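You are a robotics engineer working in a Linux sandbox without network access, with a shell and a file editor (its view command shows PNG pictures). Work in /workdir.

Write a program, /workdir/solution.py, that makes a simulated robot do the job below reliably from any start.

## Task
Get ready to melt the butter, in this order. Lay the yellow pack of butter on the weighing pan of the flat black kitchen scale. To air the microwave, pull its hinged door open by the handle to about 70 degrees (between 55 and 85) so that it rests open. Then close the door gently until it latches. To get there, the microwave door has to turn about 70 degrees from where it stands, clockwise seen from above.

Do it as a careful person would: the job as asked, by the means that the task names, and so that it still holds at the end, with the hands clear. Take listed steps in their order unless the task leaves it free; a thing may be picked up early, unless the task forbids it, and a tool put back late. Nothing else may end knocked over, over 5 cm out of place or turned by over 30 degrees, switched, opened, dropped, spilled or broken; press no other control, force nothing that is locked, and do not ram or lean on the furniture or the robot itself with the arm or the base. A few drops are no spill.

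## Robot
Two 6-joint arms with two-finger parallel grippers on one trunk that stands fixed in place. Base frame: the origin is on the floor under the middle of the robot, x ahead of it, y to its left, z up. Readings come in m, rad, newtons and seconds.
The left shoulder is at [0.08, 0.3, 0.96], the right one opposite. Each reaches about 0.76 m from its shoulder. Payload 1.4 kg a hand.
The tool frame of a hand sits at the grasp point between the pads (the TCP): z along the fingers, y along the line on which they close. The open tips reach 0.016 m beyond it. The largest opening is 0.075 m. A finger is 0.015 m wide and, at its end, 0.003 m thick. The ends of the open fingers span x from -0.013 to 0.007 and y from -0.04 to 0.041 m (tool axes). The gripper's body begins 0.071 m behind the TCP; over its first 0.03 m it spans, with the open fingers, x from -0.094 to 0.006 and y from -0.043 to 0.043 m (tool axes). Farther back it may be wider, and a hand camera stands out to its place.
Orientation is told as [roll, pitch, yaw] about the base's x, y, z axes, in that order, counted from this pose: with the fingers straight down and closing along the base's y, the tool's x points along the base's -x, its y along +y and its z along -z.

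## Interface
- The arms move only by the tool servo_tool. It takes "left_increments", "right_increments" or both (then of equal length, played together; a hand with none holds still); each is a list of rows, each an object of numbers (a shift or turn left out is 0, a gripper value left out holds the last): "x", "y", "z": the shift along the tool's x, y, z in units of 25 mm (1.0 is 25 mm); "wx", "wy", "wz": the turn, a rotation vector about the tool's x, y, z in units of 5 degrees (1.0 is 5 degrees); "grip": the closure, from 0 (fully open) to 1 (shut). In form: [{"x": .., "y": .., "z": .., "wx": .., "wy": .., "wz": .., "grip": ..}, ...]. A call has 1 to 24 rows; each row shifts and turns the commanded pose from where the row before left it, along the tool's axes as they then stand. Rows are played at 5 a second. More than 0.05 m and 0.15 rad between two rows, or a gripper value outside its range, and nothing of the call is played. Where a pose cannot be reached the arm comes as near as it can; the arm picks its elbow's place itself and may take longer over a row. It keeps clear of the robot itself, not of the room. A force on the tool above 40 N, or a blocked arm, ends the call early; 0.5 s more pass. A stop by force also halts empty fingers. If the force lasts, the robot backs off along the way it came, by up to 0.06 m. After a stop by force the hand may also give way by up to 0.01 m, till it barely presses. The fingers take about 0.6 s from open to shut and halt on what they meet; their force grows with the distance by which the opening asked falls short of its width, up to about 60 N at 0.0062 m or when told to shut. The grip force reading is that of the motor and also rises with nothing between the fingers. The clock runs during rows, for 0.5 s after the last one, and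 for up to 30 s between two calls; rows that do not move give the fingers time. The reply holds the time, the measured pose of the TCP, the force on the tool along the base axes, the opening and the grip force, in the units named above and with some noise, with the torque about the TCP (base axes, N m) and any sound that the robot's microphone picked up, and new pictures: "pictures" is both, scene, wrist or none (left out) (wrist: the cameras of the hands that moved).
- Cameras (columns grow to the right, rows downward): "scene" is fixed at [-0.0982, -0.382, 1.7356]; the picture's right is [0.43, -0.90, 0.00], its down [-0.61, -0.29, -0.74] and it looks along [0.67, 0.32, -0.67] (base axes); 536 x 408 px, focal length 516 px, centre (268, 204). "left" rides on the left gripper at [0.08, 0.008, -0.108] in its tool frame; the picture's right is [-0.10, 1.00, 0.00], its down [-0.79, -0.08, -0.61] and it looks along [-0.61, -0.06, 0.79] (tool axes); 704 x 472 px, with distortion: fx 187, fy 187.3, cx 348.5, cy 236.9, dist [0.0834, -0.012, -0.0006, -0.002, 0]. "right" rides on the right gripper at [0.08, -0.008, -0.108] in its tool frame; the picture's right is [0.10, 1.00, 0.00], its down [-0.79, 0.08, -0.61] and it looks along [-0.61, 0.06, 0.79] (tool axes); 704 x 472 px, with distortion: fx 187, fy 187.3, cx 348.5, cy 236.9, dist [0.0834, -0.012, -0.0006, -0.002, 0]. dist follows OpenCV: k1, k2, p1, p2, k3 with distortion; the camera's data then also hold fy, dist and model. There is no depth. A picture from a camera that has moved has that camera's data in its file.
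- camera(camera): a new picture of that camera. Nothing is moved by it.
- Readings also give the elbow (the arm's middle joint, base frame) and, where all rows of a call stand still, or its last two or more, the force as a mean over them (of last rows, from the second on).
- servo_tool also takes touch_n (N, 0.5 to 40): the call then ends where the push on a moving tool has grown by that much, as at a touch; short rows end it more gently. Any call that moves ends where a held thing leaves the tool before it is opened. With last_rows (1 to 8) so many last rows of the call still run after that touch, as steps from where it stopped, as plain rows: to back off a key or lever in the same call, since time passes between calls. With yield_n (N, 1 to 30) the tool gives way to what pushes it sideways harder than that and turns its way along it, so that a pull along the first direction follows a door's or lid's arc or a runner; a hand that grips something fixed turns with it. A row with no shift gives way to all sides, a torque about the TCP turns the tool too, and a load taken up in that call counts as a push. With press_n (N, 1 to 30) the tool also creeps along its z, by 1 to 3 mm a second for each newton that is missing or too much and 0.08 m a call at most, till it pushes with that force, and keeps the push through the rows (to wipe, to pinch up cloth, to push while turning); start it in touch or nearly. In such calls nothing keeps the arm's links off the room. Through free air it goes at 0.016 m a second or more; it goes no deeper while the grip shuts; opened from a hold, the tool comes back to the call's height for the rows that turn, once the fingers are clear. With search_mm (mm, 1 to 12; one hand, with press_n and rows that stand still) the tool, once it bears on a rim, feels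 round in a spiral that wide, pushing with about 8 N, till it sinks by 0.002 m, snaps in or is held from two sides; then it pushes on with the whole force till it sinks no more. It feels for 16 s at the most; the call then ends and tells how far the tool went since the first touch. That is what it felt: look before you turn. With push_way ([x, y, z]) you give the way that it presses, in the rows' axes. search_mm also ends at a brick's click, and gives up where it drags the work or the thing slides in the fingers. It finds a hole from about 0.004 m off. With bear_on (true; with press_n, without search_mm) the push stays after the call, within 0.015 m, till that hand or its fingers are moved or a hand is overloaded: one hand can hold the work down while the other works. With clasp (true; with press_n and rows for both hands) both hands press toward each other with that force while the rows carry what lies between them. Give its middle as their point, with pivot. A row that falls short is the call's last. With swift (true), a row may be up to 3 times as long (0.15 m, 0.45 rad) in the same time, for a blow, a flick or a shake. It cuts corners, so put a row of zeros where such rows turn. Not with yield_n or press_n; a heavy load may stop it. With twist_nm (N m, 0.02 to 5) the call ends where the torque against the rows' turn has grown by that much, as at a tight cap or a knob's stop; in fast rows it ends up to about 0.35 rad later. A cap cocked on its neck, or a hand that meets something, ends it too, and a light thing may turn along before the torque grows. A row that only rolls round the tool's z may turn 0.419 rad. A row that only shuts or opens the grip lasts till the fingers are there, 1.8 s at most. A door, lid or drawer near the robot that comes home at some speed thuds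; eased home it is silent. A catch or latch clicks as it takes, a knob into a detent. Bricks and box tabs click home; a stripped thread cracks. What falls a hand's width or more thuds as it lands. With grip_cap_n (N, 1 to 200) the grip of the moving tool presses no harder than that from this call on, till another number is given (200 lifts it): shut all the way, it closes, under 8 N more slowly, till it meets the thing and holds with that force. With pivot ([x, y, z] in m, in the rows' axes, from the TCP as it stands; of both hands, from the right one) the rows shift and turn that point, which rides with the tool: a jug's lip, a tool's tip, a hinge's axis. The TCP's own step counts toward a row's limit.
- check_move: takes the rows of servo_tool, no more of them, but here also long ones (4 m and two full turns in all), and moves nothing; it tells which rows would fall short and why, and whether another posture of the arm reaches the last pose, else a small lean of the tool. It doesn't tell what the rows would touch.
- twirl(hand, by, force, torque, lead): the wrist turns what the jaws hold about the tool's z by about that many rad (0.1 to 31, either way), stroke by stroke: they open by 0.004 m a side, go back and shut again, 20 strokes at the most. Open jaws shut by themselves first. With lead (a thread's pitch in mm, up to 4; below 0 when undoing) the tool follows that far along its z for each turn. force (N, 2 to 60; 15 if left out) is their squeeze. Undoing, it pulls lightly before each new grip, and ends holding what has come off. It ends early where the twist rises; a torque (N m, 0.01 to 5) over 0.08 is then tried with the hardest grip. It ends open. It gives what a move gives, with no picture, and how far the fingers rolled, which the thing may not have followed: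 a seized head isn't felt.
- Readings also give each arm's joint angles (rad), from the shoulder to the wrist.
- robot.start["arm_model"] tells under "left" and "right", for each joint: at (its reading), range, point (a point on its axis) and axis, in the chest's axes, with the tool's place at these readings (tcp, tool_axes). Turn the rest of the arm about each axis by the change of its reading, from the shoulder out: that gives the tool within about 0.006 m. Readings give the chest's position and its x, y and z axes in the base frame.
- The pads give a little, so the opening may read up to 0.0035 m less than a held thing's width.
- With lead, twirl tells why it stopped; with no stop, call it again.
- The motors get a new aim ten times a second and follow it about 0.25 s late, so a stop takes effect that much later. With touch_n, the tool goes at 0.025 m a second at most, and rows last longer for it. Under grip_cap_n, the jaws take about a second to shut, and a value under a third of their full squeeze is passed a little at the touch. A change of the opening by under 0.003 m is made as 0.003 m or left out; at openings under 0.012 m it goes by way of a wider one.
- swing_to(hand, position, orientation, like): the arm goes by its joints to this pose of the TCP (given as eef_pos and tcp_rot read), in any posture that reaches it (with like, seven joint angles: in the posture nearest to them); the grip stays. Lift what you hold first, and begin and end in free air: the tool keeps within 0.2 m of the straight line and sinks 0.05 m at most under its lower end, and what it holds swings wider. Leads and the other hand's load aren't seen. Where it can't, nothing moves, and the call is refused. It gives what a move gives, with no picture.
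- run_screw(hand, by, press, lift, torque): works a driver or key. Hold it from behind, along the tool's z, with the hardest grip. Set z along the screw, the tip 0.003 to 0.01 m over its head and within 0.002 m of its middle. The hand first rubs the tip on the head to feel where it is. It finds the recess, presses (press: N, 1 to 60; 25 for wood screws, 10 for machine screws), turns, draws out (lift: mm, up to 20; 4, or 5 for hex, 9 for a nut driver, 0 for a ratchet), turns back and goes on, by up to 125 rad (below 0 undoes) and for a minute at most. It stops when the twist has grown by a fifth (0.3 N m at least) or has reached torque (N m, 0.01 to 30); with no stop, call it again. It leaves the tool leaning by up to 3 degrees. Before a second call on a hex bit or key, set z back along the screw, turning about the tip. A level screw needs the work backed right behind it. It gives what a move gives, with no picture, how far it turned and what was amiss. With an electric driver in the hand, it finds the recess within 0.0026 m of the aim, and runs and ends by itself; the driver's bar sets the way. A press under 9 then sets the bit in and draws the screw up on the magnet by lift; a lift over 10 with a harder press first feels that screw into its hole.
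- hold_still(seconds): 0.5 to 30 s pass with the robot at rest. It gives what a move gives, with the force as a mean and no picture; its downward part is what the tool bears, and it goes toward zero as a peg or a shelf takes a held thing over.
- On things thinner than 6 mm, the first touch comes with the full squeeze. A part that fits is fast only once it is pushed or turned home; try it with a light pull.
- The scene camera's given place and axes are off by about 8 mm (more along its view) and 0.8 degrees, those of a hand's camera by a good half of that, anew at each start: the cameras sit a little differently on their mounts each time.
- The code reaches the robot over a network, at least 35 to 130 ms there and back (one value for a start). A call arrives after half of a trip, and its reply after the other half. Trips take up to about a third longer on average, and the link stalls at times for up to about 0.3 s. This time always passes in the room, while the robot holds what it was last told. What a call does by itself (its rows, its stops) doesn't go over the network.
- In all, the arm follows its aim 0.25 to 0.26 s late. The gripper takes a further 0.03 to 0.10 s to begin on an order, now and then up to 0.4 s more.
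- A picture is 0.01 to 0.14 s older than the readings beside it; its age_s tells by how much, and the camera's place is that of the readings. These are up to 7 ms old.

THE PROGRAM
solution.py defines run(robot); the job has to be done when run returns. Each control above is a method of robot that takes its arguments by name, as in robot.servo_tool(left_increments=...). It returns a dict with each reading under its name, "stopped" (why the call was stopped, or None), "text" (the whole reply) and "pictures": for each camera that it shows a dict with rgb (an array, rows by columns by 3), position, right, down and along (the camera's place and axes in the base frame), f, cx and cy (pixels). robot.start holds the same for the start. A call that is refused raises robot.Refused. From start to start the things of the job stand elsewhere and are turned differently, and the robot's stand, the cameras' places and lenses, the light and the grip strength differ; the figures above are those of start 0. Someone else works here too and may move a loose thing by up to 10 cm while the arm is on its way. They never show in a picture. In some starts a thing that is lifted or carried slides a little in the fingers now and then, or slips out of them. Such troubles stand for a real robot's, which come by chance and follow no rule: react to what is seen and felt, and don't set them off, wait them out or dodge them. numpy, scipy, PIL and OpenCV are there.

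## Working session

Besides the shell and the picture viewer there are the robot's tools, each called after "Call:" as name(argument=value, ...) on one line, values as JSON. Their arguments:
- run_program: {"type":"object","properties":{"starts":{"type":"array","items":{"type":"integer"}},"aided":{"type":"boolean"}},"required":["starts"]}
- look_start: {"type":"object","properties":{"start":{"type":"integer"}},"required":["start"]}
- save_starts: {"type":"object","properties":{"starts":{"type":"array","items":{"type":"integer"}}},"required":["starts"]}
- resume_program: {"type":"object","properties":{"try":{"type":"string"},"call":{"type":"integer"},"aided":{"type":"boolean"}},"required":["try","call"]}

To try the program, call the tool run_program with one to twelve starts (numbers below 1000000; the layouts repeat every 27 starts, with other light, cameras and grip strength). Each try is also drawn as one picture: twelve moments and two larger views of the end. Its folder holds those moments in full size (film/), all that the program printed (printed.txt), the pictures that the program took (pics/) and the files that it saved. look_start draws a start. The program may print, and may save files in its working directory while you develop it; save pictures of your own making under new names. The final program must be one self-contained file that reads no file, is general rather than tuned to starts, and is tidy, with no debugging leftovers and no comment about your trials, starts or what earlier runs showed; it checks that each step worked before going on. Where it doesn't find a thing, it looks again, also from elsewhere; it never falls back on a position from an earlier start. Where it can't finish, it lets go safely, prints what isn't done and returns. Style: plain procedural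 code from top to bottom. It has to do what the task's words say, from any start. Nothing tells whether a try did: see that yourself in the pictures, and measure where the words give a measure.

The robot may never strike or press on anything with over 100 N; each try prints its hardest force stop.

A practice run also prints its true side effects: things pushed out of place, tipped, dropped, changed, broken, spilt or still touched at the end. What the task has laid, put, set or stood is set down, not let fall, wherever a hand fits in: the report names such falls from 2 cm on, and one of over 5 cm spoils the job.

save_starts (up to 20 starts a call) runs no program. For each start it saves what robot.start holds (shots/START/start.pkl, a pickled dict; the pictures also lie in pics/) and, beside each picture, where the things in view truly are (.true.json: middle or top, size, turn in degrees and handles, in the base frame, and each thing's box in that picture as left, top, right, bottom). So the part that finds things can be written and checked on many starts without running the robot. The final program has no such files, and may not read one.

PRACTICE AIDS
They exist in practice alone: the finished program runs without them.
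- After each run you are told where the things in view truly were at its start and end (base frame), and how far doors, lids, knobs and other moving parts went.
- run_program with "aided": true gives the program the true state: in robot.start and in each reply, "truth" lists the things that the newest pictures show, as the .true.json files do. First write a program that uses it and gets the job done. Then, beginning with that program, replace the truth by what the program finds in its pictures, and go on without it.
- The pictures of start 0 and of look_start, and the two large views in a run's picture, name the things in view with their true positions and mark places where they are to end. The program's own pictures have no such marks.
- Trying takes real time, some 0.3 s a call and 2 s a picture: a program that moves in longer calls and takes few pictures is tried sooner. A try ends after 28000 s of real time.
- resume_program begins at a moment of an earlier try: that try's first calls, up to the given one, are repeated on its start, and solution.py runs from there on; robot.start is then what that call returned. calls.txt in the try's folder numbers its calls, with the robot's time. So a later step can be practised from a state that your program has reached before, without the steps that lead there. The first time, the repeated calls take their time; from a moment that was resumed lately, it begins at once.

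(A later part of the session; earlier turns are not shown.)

```bash
cd /workdir; cat runs/009_start8/dbg.txt | cut -c1-260
```

```text
  #1 t1.8 right 6rows [ 0.3031 -0.2983  0.9953] F [-1.9, 0.3, -3.9] w 0.075 0.1 
  #2 t5.7 right 16rows [ 0.3712 -0.2991  1.1451] F [0.1, -0.2, 0.9] w 0.075 0.1 
  #3 fit right ok 54/54 chi 7 0.2s right err [ 0.  0. -0.] [ 0.  0. -0.] mount [ 2.9 -7.3  1.3] 
  #3 fit right ok 132/132 chi 2 0.7s microwave [ 0.9539 -0.0983 -0.    ] -137.0 door -0.0 right err [-0.3 -0.3 -0.1] [ 0.3 -0.7  2.1] mount [ 3.  -7.4  1.3]
  #4 t10.0 right 9rows [ 0.3788 -0.3282  1.0901] F [-4.7, 2.1, -5.8] w 0.075 0.1 
  #5 fit right ok 54/54 chi 1 0.3s right err [-0.4 -0.4 -0.2] [ 0.3 -0.7  2. ] mount [ 3.  -7.6  1.6] 
  #5 fit right ok 92/92 chi 3 0.5s microwave [ 0.9418 -0.0753 -0.0002] -134.5 door -0.0 right err [ 1.2 -2.3 -2.2] [-2.3 -0.9  1.4] mount [ 3.  -7.6  1.6]
  #5 fit right ok 68/74 chi 0 0.9s scale [ 0.5432 -0.4913  0.9102] -134.0 
  #5 fit right ok 39/46 chi 4 1.0s butter [ 0.6253 -0.1639  0.9101] -150.1 tilt 0 
  #6 t18.4 right 12rows [ 0.5936 -0.186   1.0153] F [-4.6, -1.4, -2.1] w 0.075 0.0 
  #7 t19.2 right 1rows [ 0.5944 -0.1777  1.016 ] F [-8.4, -1.3, -3.9] w 0.075 0.1 
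  #8 fit right ok 54/54 chi 0 0.2s right err [ 2.6 -3.8 -2.4] [-2.2 -1.   1.3] mount [ 3.  -7.6  1.6] 
  #8 fit right ok 33/34 chi 3 0.4s microwave [ 0.9398 -0.0734 -0.0005] -134.3 door -0.0 right err [ 6.2 -1.2 -3.7] [-2.  -0.9  1.6] mount [ 3.  -7.6  1.6]
  #8 fit right ok 57/64 chi 5 0.3s butter [ 0.6257 -0.1581  0.9081] -144.0 tilt 0 
  #9 t22.6 right 5rows [ 0.6132 -0.1633  0.9768] F [6.5, 0.9, 4.0] w 0.075 0.1 
  #10 t23.5 right 1rows [ 0.6133 -0.1631  0.9734] F [-7.1, -1.6, -2.0] w 0.075 0.1 
  #11 t24.3 right 1rows [ 0.6173 -0.1623  0.974 ] F [-13.6, -2.3, -5.7] w 0.075 0.0 
  #12 t25.1 right 1rows [ 0.6165 -0.162   0.9726] F [10.1, 2.6, 3.5] w 0.075 0.1 
  #13 t26.1 right 1rows [ 0.6139 -0.162   0.9635] F [13.4, 3.5, 3.0] w 0.075 0.1 
  #14 t27.8 right 5rows [ 0.599  -0.1753  1.0175] F [8.6, 2.0, 3.5] w 0.075 0.1 
  #15 fit right ok 48/54 chi 0 0.2s right err [ 6.  -2.3 -5.2] [-2.1 -0.9  1.7] mount [ 3.  -7.6  1.7] 
  #15 fit right ok 19/19 chi 2 0.3s microwave [ 0.9399 -0.0752  0.0002] -134.4 door -0.0 right err [ 5.2  0.8 -4. ] [-2.2 -0.8  1.6] mount [ 3.  -7.6  1.7]
  #15 fit right NO 0/0 chi 0 0.3s scale [ 0.5398 -0.4913  0.9107] -134.0 
  #15 fit right ok 57/64 chi 0 0.3s butter [ 0.6258 -0.1576  0.9078] -144.0 tilt 0 
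  #16 t32.8 right 12rows [ 0.3854 -0.3276  1.0937] F [3.8, 0.2, 3.5] w 0.075 0.1 
  #17 t33.6 right 1rows [ 0.3838 -0.3327  1.0899] F [4.6, 1.5, 5.6] w 0.075 0.1 
  #18 fit right ok 54/54 chi 0 0.2s right err [ 5.2  0.7 -4.1] [-2.2 -0.9  1.6] mount [ 2.9 -7.7  1.7] 
  #18 fit right ok 88/88 chi 0 0.5s microwave [ 0.9407 -0.0754  0.0003] -134.6 door -0.0 right err [ 3.8  0.1 -3.1] [-2.  -0.9  1.7] mount [ 2.9 -7.7  1.7]
  #18 fit right ok 67/74 chi 0 0.4s scale [ 0.5395 -0.49    0.9108] -134.3 
  #18 fit right ok 40/47 chi 0 0.4s butter [ 0.6287 -0.1566  0.9076] -144.4 tilt 0 
  #19 t41.3 right 12rows [ 0.5963 -0.1812  1.0148] F [-4.1, -0.2, -1.5] w 0.075 0.2 
  #20 t42.2 right 1rows [ 0.5997 -0.177   1.0133] F [-2.5, 0.3, 1.0] w 0.075 0.0 
  #21 fit right ok 54/54 chi 0 0.2s right err [ 4.2 -0.5 -3.1] [-2.  -1.   1.6] mount [ 2.9 -7.7  1.8] 
  #21 fit right ok 21/21 chi 0 0.4s microwave [ 0.9408 -0.0754  0.0003] -134.5 door -0.0 right err [ 3.2 -1.5 -3.8] [-2.  -1.   1.5] mount [ 2.9 -7.7  1.8]
  #21 fit right ok 57/64 chi 0 0.3s butter [ 0.628  -0.1557  0.9078] -143.4 tilt 0 
  #22 t45.6 right 5rows [ 0.6145 -0.1647  0.9738] F [-6.8, -1.3, 0.4] w 0.075 0.1 
  #23 fit right ok 54/54 chi 0 0.2s right err [ 3.6 -1.6 -3.7] [-2.  -1.   1.4] mount [ 3.  -7.7  1.9] 
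  #23 fit right NO 13/13 chi 0 0.4s microwave [ 0.9407 -0.0752  0.0003] -134.5 door -0.0 right err [ 3.6 -1.6 -3.7] [-2.  -1.   1.4] mount [ 3.  -7.7  1.9]
  #23 fit right ok 57/64 chi 0 0.3s butter [ 0.6283 -0.1561  0.9079] -143.1 tilt 0 
  #24 t49.0 right 5rows [ 0.6331 -0.1509  0.9353] F [8.6, -0.6, 3.0] w 0.075 0.0 
  #25 t49.8 right 1rows [ 0.6306 -0.1507  0.9333] F [-7.5, -2.1, -1.7] w 0.075 0.1 
  #26 t50.6 right 1rows [ 0.6313 -0.1517  0.9335] F [-10.7, -2.5, -3.0] w 0.075 0.1 
  #27 t51.5 right 1rows [ 0.6316 -0.1512  0.9343] F [-4.6, -0.8, -1.1] w 0.075 0.1 
  #28 t52.3 right 1rows [ 0.6316 -0.151   0.9347] F [13.0, 1.6, 1.5] w 0.075 0.0 
  #29 t54.0 right 3rows [ 0.6315 -0.1513  0.9345] F [8.2, 1.1, 1.0] w 0.0617 30.0 
  #30 t55.0 right 2rows [ 0.623  -0.1528  0.9414] F [-6.6, -1.6, -5.5] w 0.0617 29.9 
  #31 t56.0 right 2rows [ 0.6291 -0.1531  0.9493] F [-13.5, -2.8, -5.3] w 0.0617 30.4 
  #32 fit right NO 14/14 chi 1 0.4s microwave [ 0.9407 -0.0752  0.0003] -134.5 door -0.0 right err [ 3.8 -1.5 -3.5] [-2.  -1.   1.4] mount [ 3.  -7.7  1.9]
  #32 fit right ok 25/25 chi 1 0.3s butter [ 0.624  -0.158   0.9217] -143.8 tilt 4 
  #32 fit right NO 0/0 chi 0 0.3s scale [ 0.54   -0.49    0.9108] -134.1 
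  #33 fit scene ok 85/100 chi 2 0.3s microwave [ 0.9406 -0.0751  0.0001] -134.5 door 0.0 
  #33 fit scene ok 74/74 chi 0 0.2s scale [ 0.5427 -0.4872  0.911 ] -134.0 
  #34 t64.8 right 24rows [ 0.5355 -0.4193  0.9704] F [-6.1, 3.8, -5.4] w 0.0617 30.0 
  #35 t66.6 right 6rows [ 0.5632 -0.4922  0.97  ] F [-9.6, 7.8, -5.9] w 0.0617 29.8 
  #36 t67.5 right 1rows [ 0.5599 -0.4929  0.9771] F [-6.9, 5.1, -5.2] w 0.0617 30.1 
  #37 fit right NO 6/11 chi 2 0.4s microwave [ 0.9406 -0.0753  0.0001] -134.6 door 0.0 right err [ 4.1 -1.  -2.9] [-1.9 -1.   1.4] mount [ 3.  -7.7  1.9]
  #37 fit right ok 26/26 chi 0 0.3s butter [ 0.5563 -0.4965  0.9489] -149.0 tilt 1 
  #37 fit right ok 46/47 chi 2 0.2s scale [ 0.5405 -0.4892  0.9099] -133.4 
  #38 t70.6 right 3rows [ 0.5576 -0.4986  0.9745] F [-6.2, 3.8, -5.3] w 0.0617 29.4 
  #39 fit right NO 5/9 chi 0 0.4s microwave [ 0.9409 -0.0755  0.0002] -134.6 door 0.0 right err [ 2.3 -1.3 -3.5] [-2.  -1.5  1.6] mount [ 3.  -7.7  1.9]
  #39 fit right ok 25/25 chi 0 0.4s butter [ 0.5546 -0.5025  0.9479] -148.5 tilt 1 
  #39 fit right ok 49/52 chi 1 0.2s scale [ 0.541  -0.4888  0.9102] -133.9 
  #40 t74.4 right 6rows [ 0.5589 -0.501   0.957 ] F [0.3, 0.8, -0.9] w 0.0617 29.9 
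  #41 t75.2 right 1rows [ 0.5591 -0.5015  0.9544] F [3.8, -2.3, 2.8] w 0.0617 30.0 
  #42 t76.6 right 3rows [ 0.5643 -0.503   0.9569] F [3.8, -2.7, 1.2] w 0.0749 0.0 
  #43 t78.7 right 7rows [ 0.5248 -0.5248  1.0199] F [-1.6, 2.3, -3.4] w 0.0749 0.0 
  #44 fit right ok 54/54 chi 0 0.1s right err [ 2.3 -1.2 -3.5] [-2.  -1.7  1.5] mount [ 3.  -7.7  1.9] 
  #44 fit right NO 33/64 chi 1 0.3s microwave [ 0.9409 -0.0755  0.0002] -134.6 door 0.0 right err [ 2.3 -1.2 -3.5] [-2.  -1.7  1.5] mount [ 3.  -7.7  1.9]
  #44 fit right ok 57/61 chi 1 0.2s scale [ 0.5403 -0.4875  0.9101] -134.0 
  #44 fit right ok 57/64 chi 0 0.2s butter [ 0.555  -0.5045  0.9275] -148.1 tilt 0 
  #45 fit left ok 42/54 chi 3 0.2s left err [-0. -0. -0.] [-0. -0. -0.] mount [-0.3  1.3  5.2] 
  #45 fit left NO 10/19 chi 3 0.4s microwave [ 0.9409 -0.0756  0.0003] -134.6 door -0.0 left err [-0. -0. -0.] [-0. -0. -0.] mount [-0.3  1.3  5.2]
  #46 t87.9 right 18rows [ 0.5874 -0.2442  1.0728] F [-6.7, -4.0, -0.5] w 0.0749 0.0 
  #47 t88.9 right 2rows [ 0.5925 -0.2401  1.0678] F [-4.1, -1.6, -2.6] w 0.0749 0.1 
  #48 fit right ok 48/54 chi 0 0.2s right err [ 1.5 -1.9 -4. ] [-1.9 -2.   1.6] mount [ 3.  -7.7  1.8] 
  #48 fit right ok 121/124 chi 6 0.3s microwave [ 0.94   -0.0729  0.0005] -134.5 door 0.1 right err [ 2.6 -2.2  0.7] [-1.9 -1.4  1.1] mount [ 3.  -7.7  1.8]
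  #49 t93.0 right 3rows [ 0.5939 -0.2387  1.0699] F [-2.5, -1.6, -0.2] w 0.0338 0.2 
  #50 t94.6 right 5rows [ 0.6322 -0.2626  1.0702] F [-2.2, 0.8, -0.7] w 0.0338 0.0 
  #51 t95.7 right 1rows [ 0.6347 -0.2654  1.0714] F [4.0, 2.3, 1.2] w 0.0338 0.0 
  #52 t96.5 right 1rows [ 0.6335 -0.2658  1.0666] F [-2.6, -0.4, -0.3] w 0.0338 0.1 
  #53 fit right ok 90/106 chi 2 0.4s microwave [ 0.9401 -0.0731  0.0004] -134.5 door -1.0 right err [ 1.6 -1.4 -0.1] [-2.1 -1.2  1.2] mount [ 3.  -7.7  1.8]
  #54 t99.0 right 3rows [ 0.6335 -0.266   1.0663] F [-1.0, -0.2, 0.9] w 0.0338 0.1 
  #55 t100.9 right 6rows [ 0.6708 -0.2984  1.0646] F [-8.4, -0.5, -2.0] w 0.0338 0.0 
  #56 t101.7 right 1rows [ 0.6748 -0.2972  1.0674] F [-6.1, -0.3, -1.4] w 0.0338 0.1 
  #57 t103.6 right 3rows [ 0.676  -0.2975  1.0673] F [-4.7, -1.4, 0.0] w 0.0106 38.0 
  #58 t108.2 right 20rows [ 0.612  -0.175   1.0671] F [2.6, -2.7, 0.6] w 0.0106 37.5 
  #59 t111.3 right 12rows [ 0.6038 -0.1456  1.0672] F [3.2, -2.2, 1.0] w 0.0106 37.4 
  #60 t112.8 right 3rows [ 0.5971 -0.1424  1.0674] F [-0.3, -1.2, 1.2] w 0.0334 0.0 
  #61 t115.4 right 10rows [ 0.5266 -0.0873  1.0588] F [6.2, 5.1, -0.2] w 0.0334 0.1 
  #62 t117.7 right 3rows [ 0.5272 -0.0879  1.0584] F [-2.1, -1.4, 0.4] w 0.0745 0.1 
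  #63 fit right ok 54/54 chi 0 0.2s right err [ 1.6 -1.4 -0.1] [-2.1 -1.2  1.2] mount [ 3.  -7.7  1.8] 
  #63 fit right ok 125/126 chi 1 0.4s microwave [ 0.9401 -0.0732  0.0004] -134.5 door 27.6 right err [ 2.  -2.   0.6] [-2.3 -0.6  1.2] mount [ 3.  -7.7  1.8]
  #64 t122.2 right 12rows [ 0.3674 -0.2989  1.1419] F [1.0, 1.0, -2.9] w 0.0745 0.0 
  #65 t131.0 left 21rows [ 0.5081 -0.0963  1.0275] F [-5.6, 4.9, 0.5] w 0.075 0.1 
  #66 fit left ok 51/54 chi 1 0.2s left err [-0.  0.  0.] [-0.  0. -0.] mount [-0.6  1.   5.7] 
  #66 fit left ok 91/96 chi 9 0.5s microwave [ 0.94   -0.0731  0.0008] -134.5 door 27.7 left err [12.7  0.   1.5] [-0.2  2.4  3.8] mount [-0.5  1.1  5.6]
  #67 t134.1 left 3rows [ 0.5079 -0.098   1.0281] F [-2.0, 3.9, 0.4] w 0.0336 0.0 
  #68 t136.0 left 6rows [ 0.5546 -0.1225  1.0397] F [-4.5, 4.7, 0.2] w 0.0336 0.1 
  #69 fit left ok 116/118 chi 1 0.5s microwave [ 0.9399 -0.073   0.0009] -134.5 door 27.9 left err [14.1 -0.1  1.5] [0.  2.3 3.9] mount [-0.5  1.1  5.6]
  #70 t138.6 left 3rows [ 0.5547 -0.1225  1.0399] F [-3.4, 3.5, 0.3] w 0.0336 0.0 
  #71 t140.2 left 5rows [ 0.5937 -0.1415  1.0405] F [-7.7, 6.4, -0.9] w 0.0336 0.0 
  #72 t141.0 left 1rows [ 0.5978 -0.1399  1.0409] F [-5.9, 3.8, -0.2] w 0.0336 0.0 
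  #73 t142.9 left 3rows [ 0.5968 -0.1416  1.0403] F [-6.0, 4.6, 0.3] w 0.0114 32.9 
  #74 t148.3 left 24rows [0.6074 0.0224 1.039 ] F [4.2, -3.1, 0.4] w 0.0112 32.5 
  #75 t151.2 left 11rows [0.6176 0.0537 1.0396] F [16.4, -8.4, -0.5] w 0.0112 32.6 
  #76 t152.6 left 3rows [0.6125 0.0566 1.0273] F [5.4, -2.7, -2.6] w 0.0342 0.0 
  #77 t155.1 left 9rows [0.5308 0.0962 1.031 ] F [4.1, -2.5, -0.2] w 0.0342 0.0 
  #78 t156.7 left 3rows [0.5304 0.0964 1.0318] F [2.1, -1.9, -0.8] w 0.0749 0.1 
  #79 fit left ok 54/54 chi 1 0.2s left err [14.1 -0.1  1.2] [0.1 2.4 3.9] mount [-0.6  1.   5.9] 
  #79 fit left ok 90/134 chi 13 0.4s microwave [ 0.9399 -0.0732  0.0009] -134.5 door 56.5 left err [ 9.8  2.1 -0.6] [0.6 2.6 2.9] mount [-0.6  1.   5.9]
  #81 fit left ok 54/54 chi 0 0.2s left err [ 9.8  2.1 -0.8] [0.7 2.6 2.9] mount [-0.7  0.9  6.2] 
  #81 fit left ok 89/135 chi 0 0.4s microwave [ 0.9399 -0.0732  0.0009] -134.5 door 56.4 left err [ 9.3  1.8 -0.3] [0.7 2.6 2.9] mount [-0.7  0.9  6.2]
  #82 t165.6 right 3rows [ 0.3682 -0.2987  1.1457] F [-0.1, -0.9, 2.1] w 0.0745 0.1 
  #83 t170.5 left 3rows [0.5151 0.0708 1.037 ] F [4.1, -1.5, -2.8] w 0.0749 0.0 
  #84 fit left ok 54/54 chi 0 0.3s left err [ 9.4  1.8 -0.3] [0.7 2.7 2.9] mount [-0.7  0.9  6.2] 
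  #84 fit left ok 93/129 chi 3 0.4s microwave [ 0.9399 -0.0733  0.0008] -134.5 door 57.7 left err [9.7 2.5 1. ] [0.6 2.7 3. ] mount [-0.7  0.9  6.2]
  #85 t174.9 left 3rows [0.5143 0.0714 1.0369] F [1.6, -0.7, -0.6] w 0.0334 0.0 
  #86 t176.7 left 6rows [0.5626 0.0564 1.0421] F [-8.0, 2.6, 0.6] w 0.0334 0.0 
  #87 t177.6 left 1rows [0.5668 0.0559 1.0359] F [-4.3, 2.1, 0.3] w 0.0334 0.0 
  #88 fit left ok 78/123 chi 2 0.4s microwave [ 0.9399 -0.0732  0.0008] -134.5 door 56.8 left err [ 9.6  1.7 -0.1] [0.8 2.7 3. ] mount [-0.7  0.9  6.2]
  #89 t180.1 left 3rows [0.5669 0.0559 1.0361] F [-2.7, 1.1, -0.3] w 0.0334 0.0 
  #90 t181.7 left 5rows [0.5864 0.045  1.0366] F [-0.4, 0.0, 1.3] w 0.0334 0.0 stopped in row 5 (left hand): the force on the tool passed its limit at 46 N (the readings are from after the stop); the commanded pose is now the measured one stops so far: 1, the 
  #91 t182.9 left 3rows [0.5863 0.0449 1.0365] F [-3.0, 0.9, 0.8] w 0.0334 0.1  stops so far: 1, the hardest at 46 N
  #92 t185.4 left 9rows [0.5083 0.0803 1.0324] F [5.5, -2.4, -1.8] w 0.0334 0.0  stops so far: 1, the hardest at 46 N
  #93 t187.0 left 3rows [0.5078 0.0804 1.032 ] F [2.1, -1.2, -0.7] w 0.0749 0.1  stops so far: 1, the hardest at 46 N
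  #94 fit left ok 54/54 chi 0 0.2s left err [ 9.6  1.8 -0.1] [0.8 2.7 3. ] mount [-0.8  0.9  6.3] 
  #94 fit left ok 94/129 chi 1 0.4s microwave [ 0.9399 -0.0731  0.0009] -134.5 door 57.4 left err [9.2 2.3 2. ] [0.6 2.7 3.1] mount [-0.8  0.9  6.3]
  #96 fit left ok 54/54 chi 0 0.2s left err [9.2 2.3 1.9] [0.7 2.7 3.1] mount [-0.8  0.9  6.3] 
  #96 fit left ok 93/131 chi 0 0.4s microwave [ 0.9398 -0.0731  0.0009] -134.5 door 57.5 left err [8.9 2.6 2.8] [0.8 2.8 3.1] mount [-0.8  0.9  6.3]
  #97 t197.8 left 3rows [0.5086 0.0753 1.0532] F [0.8, -0.3, -1.9] w 0.0749 0.0  stops so far: 1, the hardest at 46 N
  #98 fit left ok 54/54 chi 0 0.2s left err [8.9 2.6 2.8] [0.8 2.8 3.1] mount [-0.8  0.9  6.3] 
  #98 fit left ok 94/126 chi 0 0.4s microwave [ 0.9398 -0.073   0.0009] -134.5 door 57.8 left err [9.2 2.8 3.2] [0.8 2.8 3.2] mount [-0.8  0.9  6.3]
  #99 t201.4 left 3rows [0.5088 0.0755 1.054 ] F [1.0, 0.3, -2.3] w 0.0353 0.0  stops so far: 1, the hardest at 46 N
  #100 t203.3 left 6rows [0.5618 0.0527 1.0645] F [-4.6, 1.7, 0.0] w 0.0353 0.0  stops so far: 1, the hardest at 46 N
  #101 t204.4 left 2rows [0.5638 0.0539 1.057 ] F [0.3, -0.9, 0.4] w 0.0353 0.0  stops so far: 1, the hardest at 46 N
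  #102 fit left ok 81/111 chi 1 0.4s microwave [ 0.9398 -0.0729  0.0009] -134.4 door 57.3 left err [9.5 2.  2.6] [1.  2.8 3.2] mount [-0.8  0.9  6.3]
  #103 t206.9 left 3rows [0.564  0.054  1.0569] F [-2.8, 0.5, -0.4] w 0.0353 0.1  stops so far: 1, the hardest at 46 N
  #104 t208.7 left 5rows [0.5883 0.047  1.0553] F [-0.2, -0.3, 2.5] w 0.0353 0.1 stopped in row 5 (left hand): the force on the tool passed its limit at 45 N (the readings are from after the stop); the commanded pose is now the measured one stops so far: 2, th
  #105 t210.0 left 3rows [0.5883 0.0466 1.0568] F [-1.3, -1.0, 2.2] w 0.0353 0.1  stops so far: 2, the hardest at 46 N
  #106 t212.6 left 10rows [0.5075 0.0793 1.0506] F [2.8, -1.9, 1.1] w 0.0353 0.0  stops so far: 2, the hardest at 46 N
  #107 t214.1 left 3rows [0.5072 0.0796 1.0507] F [2.3, -1.3, -0.5] w 0.075 0.1  stops so far: 2, the hardest at 46 N
  #108 fit left ok 54/54 chi 0 0.2s left err [9.5 2.  2.5] [1.  2.8 3.2] mount [-0.9  0.9  6.4] 
  #108 fit left ok 97/121 chi 2 0.4s microwave [ 0.9398 -0.0729  0.0009] -134.4 door 58.0 left err [12.3  2.7  4.9] [0.9 2.5 3. ] mount [-0.9  0.9  6.4]
  #109 t218.5 left 3rows [0.5167 0.0908 1.0462] F [0.3, -0.3, 1.5] w 0.075 0.1  stops so far: 2, the hardest at 46 N
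  #110 t219.6 left 2rows [0.518  0.0915 1.0385] F [-0.4, -0.7, 2.3] w 0.075 0.1  stops so far: 2, the hardest at 46 N
  #111 fit left ok 54/54 chi 0 0.2s left err [12.3  2.7  4.8] [1.  2.6 3. ] mount [-0.9  0.8  6.4] 
  #111 fit left ok 88/134 chi 8 0.4s microwave [ 0.9398 -0.0732  0.0009] -134.4 door 56.4 left err [10.   2.2  4.6] [1.2 2.4 2.6] mount [-0.9  0.8  6.4]
  #112 t223.1 left 3rows [0.518  0.0916 1.0384] F [-0.1, -1.2, 2.1] w 0.0352 0.1  stops so far: 2, the hardest at 46 N
  #113 t225.0 left 6rows [0.5609 0.0549 1.0339] F [-4.4, 3.0, 0.5] w 0.0352 0.1  stops so far: 2, the hardest at 46 N
  #114 fit left ok 83/128 chi 2 0.7s microwave [ 0.9398 -0.0733  0.0009] -134.4 door 56.1 left err [10.5  4.1  5.2] [1.1 2.5 2.5] mount [-0.9  0.8  6.4]
  #115 t227.9 left 3rows [0.561  0.0548 1.0341] F [-3.1, 2.4, 0.2] w 0.0352 0.0  stops so far: 2, the hardest at 46 N
  #116 t230.0 left 5rows [ 0.5699 -0.0083  1.0347] F [-15.7, 3.6, 1.7] w 0.0334 3.6  stops so far: 2, the hardest at 46 N
  #117 t231.9 left 6rows [ 0.5718 -0.0066  1.0337] F [-23.3, 2.7, 4.0] w 0.0342 7.2  stops so far: 2, the hardest at 46 N
  #118 t233.8 left 6rows [ 0.5738 -0.0031  1.0333] F [-26.7, 2.1, 4.9] w 0.0346 9.1  stops so far: 2, the hardest at 46 N
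  #119 t235.8 left 5rows [ 0.5684 -0.0032  1.0311] F [-5.9, 3.3, 1.3] w 0.0329 0.1 stopped in row 5 (left hand): the force on the tool passed its limit at 40 N (the readings are from after the stop); the commanded pose is now the measured one stops so far: 3, 
  #120 t237.0 left 3rows [ 0.5718 -0.0015  1.0313] F [-1.7, 0.8, 1.0] w 0.0329 0.1  stops so far: 3, the hardest at 46 N
  #121 t239.7 left 10rows [0.5062 0.0559 1.0296] F [4.4, -2.4, 0.3] w 0.0329 0.1  stops so far: 3, the hardest at 46 N
  #122 t241.1 left 3rows [0.5062 0.0563 1.0306] F [3.0, -0.6, -1.6] w 0.0749 0.0  stops so far: 3, the hardest at 46 N
  #123 fit left ok 54/54 chi 0 0.2s left err [10.5  4.   5.2] [1.1 2.6 2.5] mount [-0.9  0.8  6.4] 
  #123 fit left ok 134/135 chi 6 0.4s microwave [ 0.9397 -0.0734  0.0009] -134.4 door 53.4 left err [12.6  4.2  0.7] [1.1 2.4 2. ] mount [-0.9  0.8  6.4]
  #124 t246.3 left 6rows [0.504  0.044  1.0743] F [-1.5, 3.2, -2.9] w 0.0749 0.0  stops so far: 3, the hardest at 46 N
  #125 fit left ok 54/54 chi 0 0.2s left err [12.6  4.2  0.6] [1.1 2.4 2. ] mount [-0.9  0.8  6.5] 
  #125 fit left ok 101/121 chi 13 0.4s microwave [ 0.9396 -0.0738  0.0009] -134.4 door 53.1 left err [14.3  4.   2.8] [1.  2.3 3.2] mount [-0.9  0.8  6.5]
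  #126 t250.1 left 3rows [0.5041 0.0444 1.076 ] F [0.1, 0.4, -0.8] w 0.0348 0.0  stops so far: 3, the hardest at 46 N
  #127 t251.9 left 6rows [0.5494 0.0236 1.0895] F [-4.6, 2.4, -1.1] w 0.0348 0.1  stops so far: 3, the hardest at 46 N
  #128 t252.9 left 2rows [0.555  0.0217 1.079 ] F [-4.7, 3.2, -1.2] w 0.0348 0.1  stops so far: 3, the hardest at 46 N
  #129 fit left ok 96/110 chi 1 0.4s microwave [ 0.9395 -0.0736  0.0009] -134.4 door 53.0 left err [15.5  1.9  2. ] [1.1 2.2 3.2] mount [-0.9  0.8  6.5]
  #130 t255.5 left 3rows [0.5551 0.0217 1.0792] F [-4.4, 1.8, -0.8] w 0.0348 0.0  stops so far: 3, the hardest at 46 N
  #131 t257.1 left 5rows [0.5968 0.0085 1.0826] F [-5.1, 2.4, -1.6] w 0.0348 0.1  stops so far: 3, the hardest at 46 N
  #132 t259.0 left 3rows [0.5972 0.0077 1.0815] F [-3.7, 1.6, 0.9] w 0.0118 42.3  stops so far: 3, the hardest at 46 N
  #133 t263.3 left 18rows [ 0.5915 -0.1215  1.0827] F [-12.1, 10.6, 0.9] w 0.0118 41.9  stops so far: 3, the hardest at 46 N
  #134 t266.0 left 10rows [ 0.5958 -0.1484  1.0833] F [-8.4, 6.7, 0.0] w 0.0118 42.0  stops so far: 3, the hardest at 46 N
  #135 t267.9 left 3rows [ 0.5951 -0.149   1.084 ] F [-0.2, -0.1, -0.4] w 0.0336 0.0  stops so far: 3, the hardest at 46 N
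  #136 t270.3 left 9rows [ 0.515  -0.1234  1.0682] F [7.0, -8.2, -0.3] w 0.0336 0.1  stops so far: 3, the hardest at 46 N
  #137 t271.9 left 3rows [ 0.515  -0.1229  1.067 ] F [4.1, -3.4, -0.1] w 0.075 0.1  stops so far: 3, the hardest at 46 N
  #138 fit left ok 53/54 chi 0 0.3s left err [15.5  1.9  2. ] [1.1 2.2 3.2] mount [-0.9  0.8  6.5] 
  #138 fit left ok 130/134 chi 7 0.5s microwave [ 0.9396 -0.0736  0.0009] -134.4 door 26.5 left err [15.5  1.8  3.2] [0.4 1.9 4.3] mount [-0.9  0.8  6.5]
  #139 t278.6 left 21rows [0.2966 0.2136 0.8913] F [1.4, 0.0, 1.3] w 0.075 0.0  stops so far: 3, the hardest at 46 N
  #140 t279.4 left 1rows [0.2913 0.2152 0.8869] F [0.5, -0.8, 0.9] w 0.075 0.0  stops so far: 3, the hardest at 46 N
  #141 t283.7 right 12rows [ 0.5177 -0.0956  1.065 ] F [-5.1, -6.3, 0.1] w 0.0745 0.2  stops so far: 3, the hardest at 46 N
  #142 fit right ok 54/54 chi 0 0.2s right err [ 1.5 -2.9  0.7] [-2.4 -0.6  1.2] mount [ 3.  -7.7  1.7] 
  #142 fit right ok 121/124 chi 0 0.3s microwave [ 0.9395 -0.0737  0.0009] -134.4 door 27.0 right err [ 0.5 -3.9  1.6] [-2.3 -0.7  1.3] mount [ 3.  -7.7  1.7]
  #143 t287.7 right 3rows [ 0.5178 -0.0954  1.0664] F [-2.5, -2.3, 0.0] w 0.0331 0.1  stops so far: 3, the hardest at 46 N
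  #144 t289.5 right 6rows [ 0.5593 -0.1148  1.0702] F [-5.0, -3.7, -1.2] w 0.0331 0.0  stops so far: 3, the hardest at 46 N
  #145 t290.4 right 1rows [ 0.5617 -0.1175  1.0644] F [-3.4, -2.1, 0.4] w 0.0331 0.0  stops so far: 3, the hardest at 46 N
  #146 fit right ok 119/120 chi 2 0.3s microwave [ 0.9396 -0.0738  0.0009] -134.5 door 26.9 right err [ 0.3 -2.6 -0.1] [-2.4 -0.7  1.2] mount [ 3.  -7.7  1.7]
  #147 t292.9 right 3rows [ 0.5618 -0.1175  1.0646] F [-3.0, -1.5, -0.3] w 0.0331 0.1  stops so far: 3, the hardest at 46 N
  #148 t294.5 right 5rows [ 0.6001 -0.1484  1.0675] F [-3.9, -2.0, 1.5] w 0.0331 0.2  stops so far: 3, the hardest at 46 N
  #149 t296.4 right 3rows [ 0.6007 -0.1482  1.0665] F [-2.0, 0.2, -0.2] w 0.0112 33.4  stops so far: 3, the hardest at 46 N
  #150 t301.2 right 20rows [ 0.6573 -0.2736  1.0663] F [-8.4, -1.9, -0.5] w 0.011 31.5  stops so far: 3, the hardest at 46 N
  #151 t303.9 right 10rows [ 0.6739 -0.2958  1.0663] F [-14.7, -1.0, 0.3] w 0.011 32.2  heard: click stops so far: 3, the hardest at 46 N
  #152 t305.7 right 3rows [ 0.6732 -0.2956  1.0671] F [-1.9, -0.9, -0.3] w 0.034 0.0  stops so far: 3, the hardest at 46 N
  #153 t308.4 right 10rows [ 0.6054 -0.2462  1.0585] F [6.8, 1.7, 0.4] w 0.034 0.0  stops so far: 3, the hardest at 46 N
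  #154 t309.9 right 3rows [ 0.6047 -0.2468  1.0587] F [2.3, 0.6, -1.1] w 0.075 0.1  stops so far: 3, the hardest at 46 N
  #155 fit right ok 51/54 chi 0 0.2s right err [ 0.3 -2.6 -0.1] [-2.4 -0.7  1.2] mount [ 2.9 -7.7  1.7] 
  #155 fit right ok 117/122 chi 1 0.3s microwave [ 0.9396 -0.0738  0.0009] -134.5 door -0.4 right err [ 0.1 -3.8  1.6] [-2.1 -0.3  1.2] mount [ 2.9 -7.7  1.7]
  #156 t314.4 right 12rows [ 0.3769 -0.3258  1.0917] F [-4.7, 2.2, -5.8] w 0.075 0.0  stops so far: 3, the hardest at 46 N
  #157 t315.3 right 1rows [ 0.3797 -0.3263  1.0913] F [-3.6, 0.6, -4.7] w 0.075 0.1  stops so far: 3, the hardest at 46 N
  #158 fit right ok 54/54 chi 0 0.2s right err [ 0.1 -3.8  1.6] [-2.  -0.3  1.2] mount [ 2.9 -7.7  1.7] 
  #158 fit right ok 92/93 chi 3 0.4s microwave [ 0.9393 -0.0723  0.0005] -134.3 door -0.1 right err [ 1.  -1.9 -1.7] [-2.3 -0.8  1.2] mount [ 2.9 -7.7  1.7]
  #158 fit right ok 57/62 chi 1 0.3s scale [ 0.5436 -0.489   0.9103] -133.7 
  #158 fit right ok 57/64 chi 1 0.2s butter [ 0.5589 -0.5047  0.9263] -148.3 tilt 0 
```

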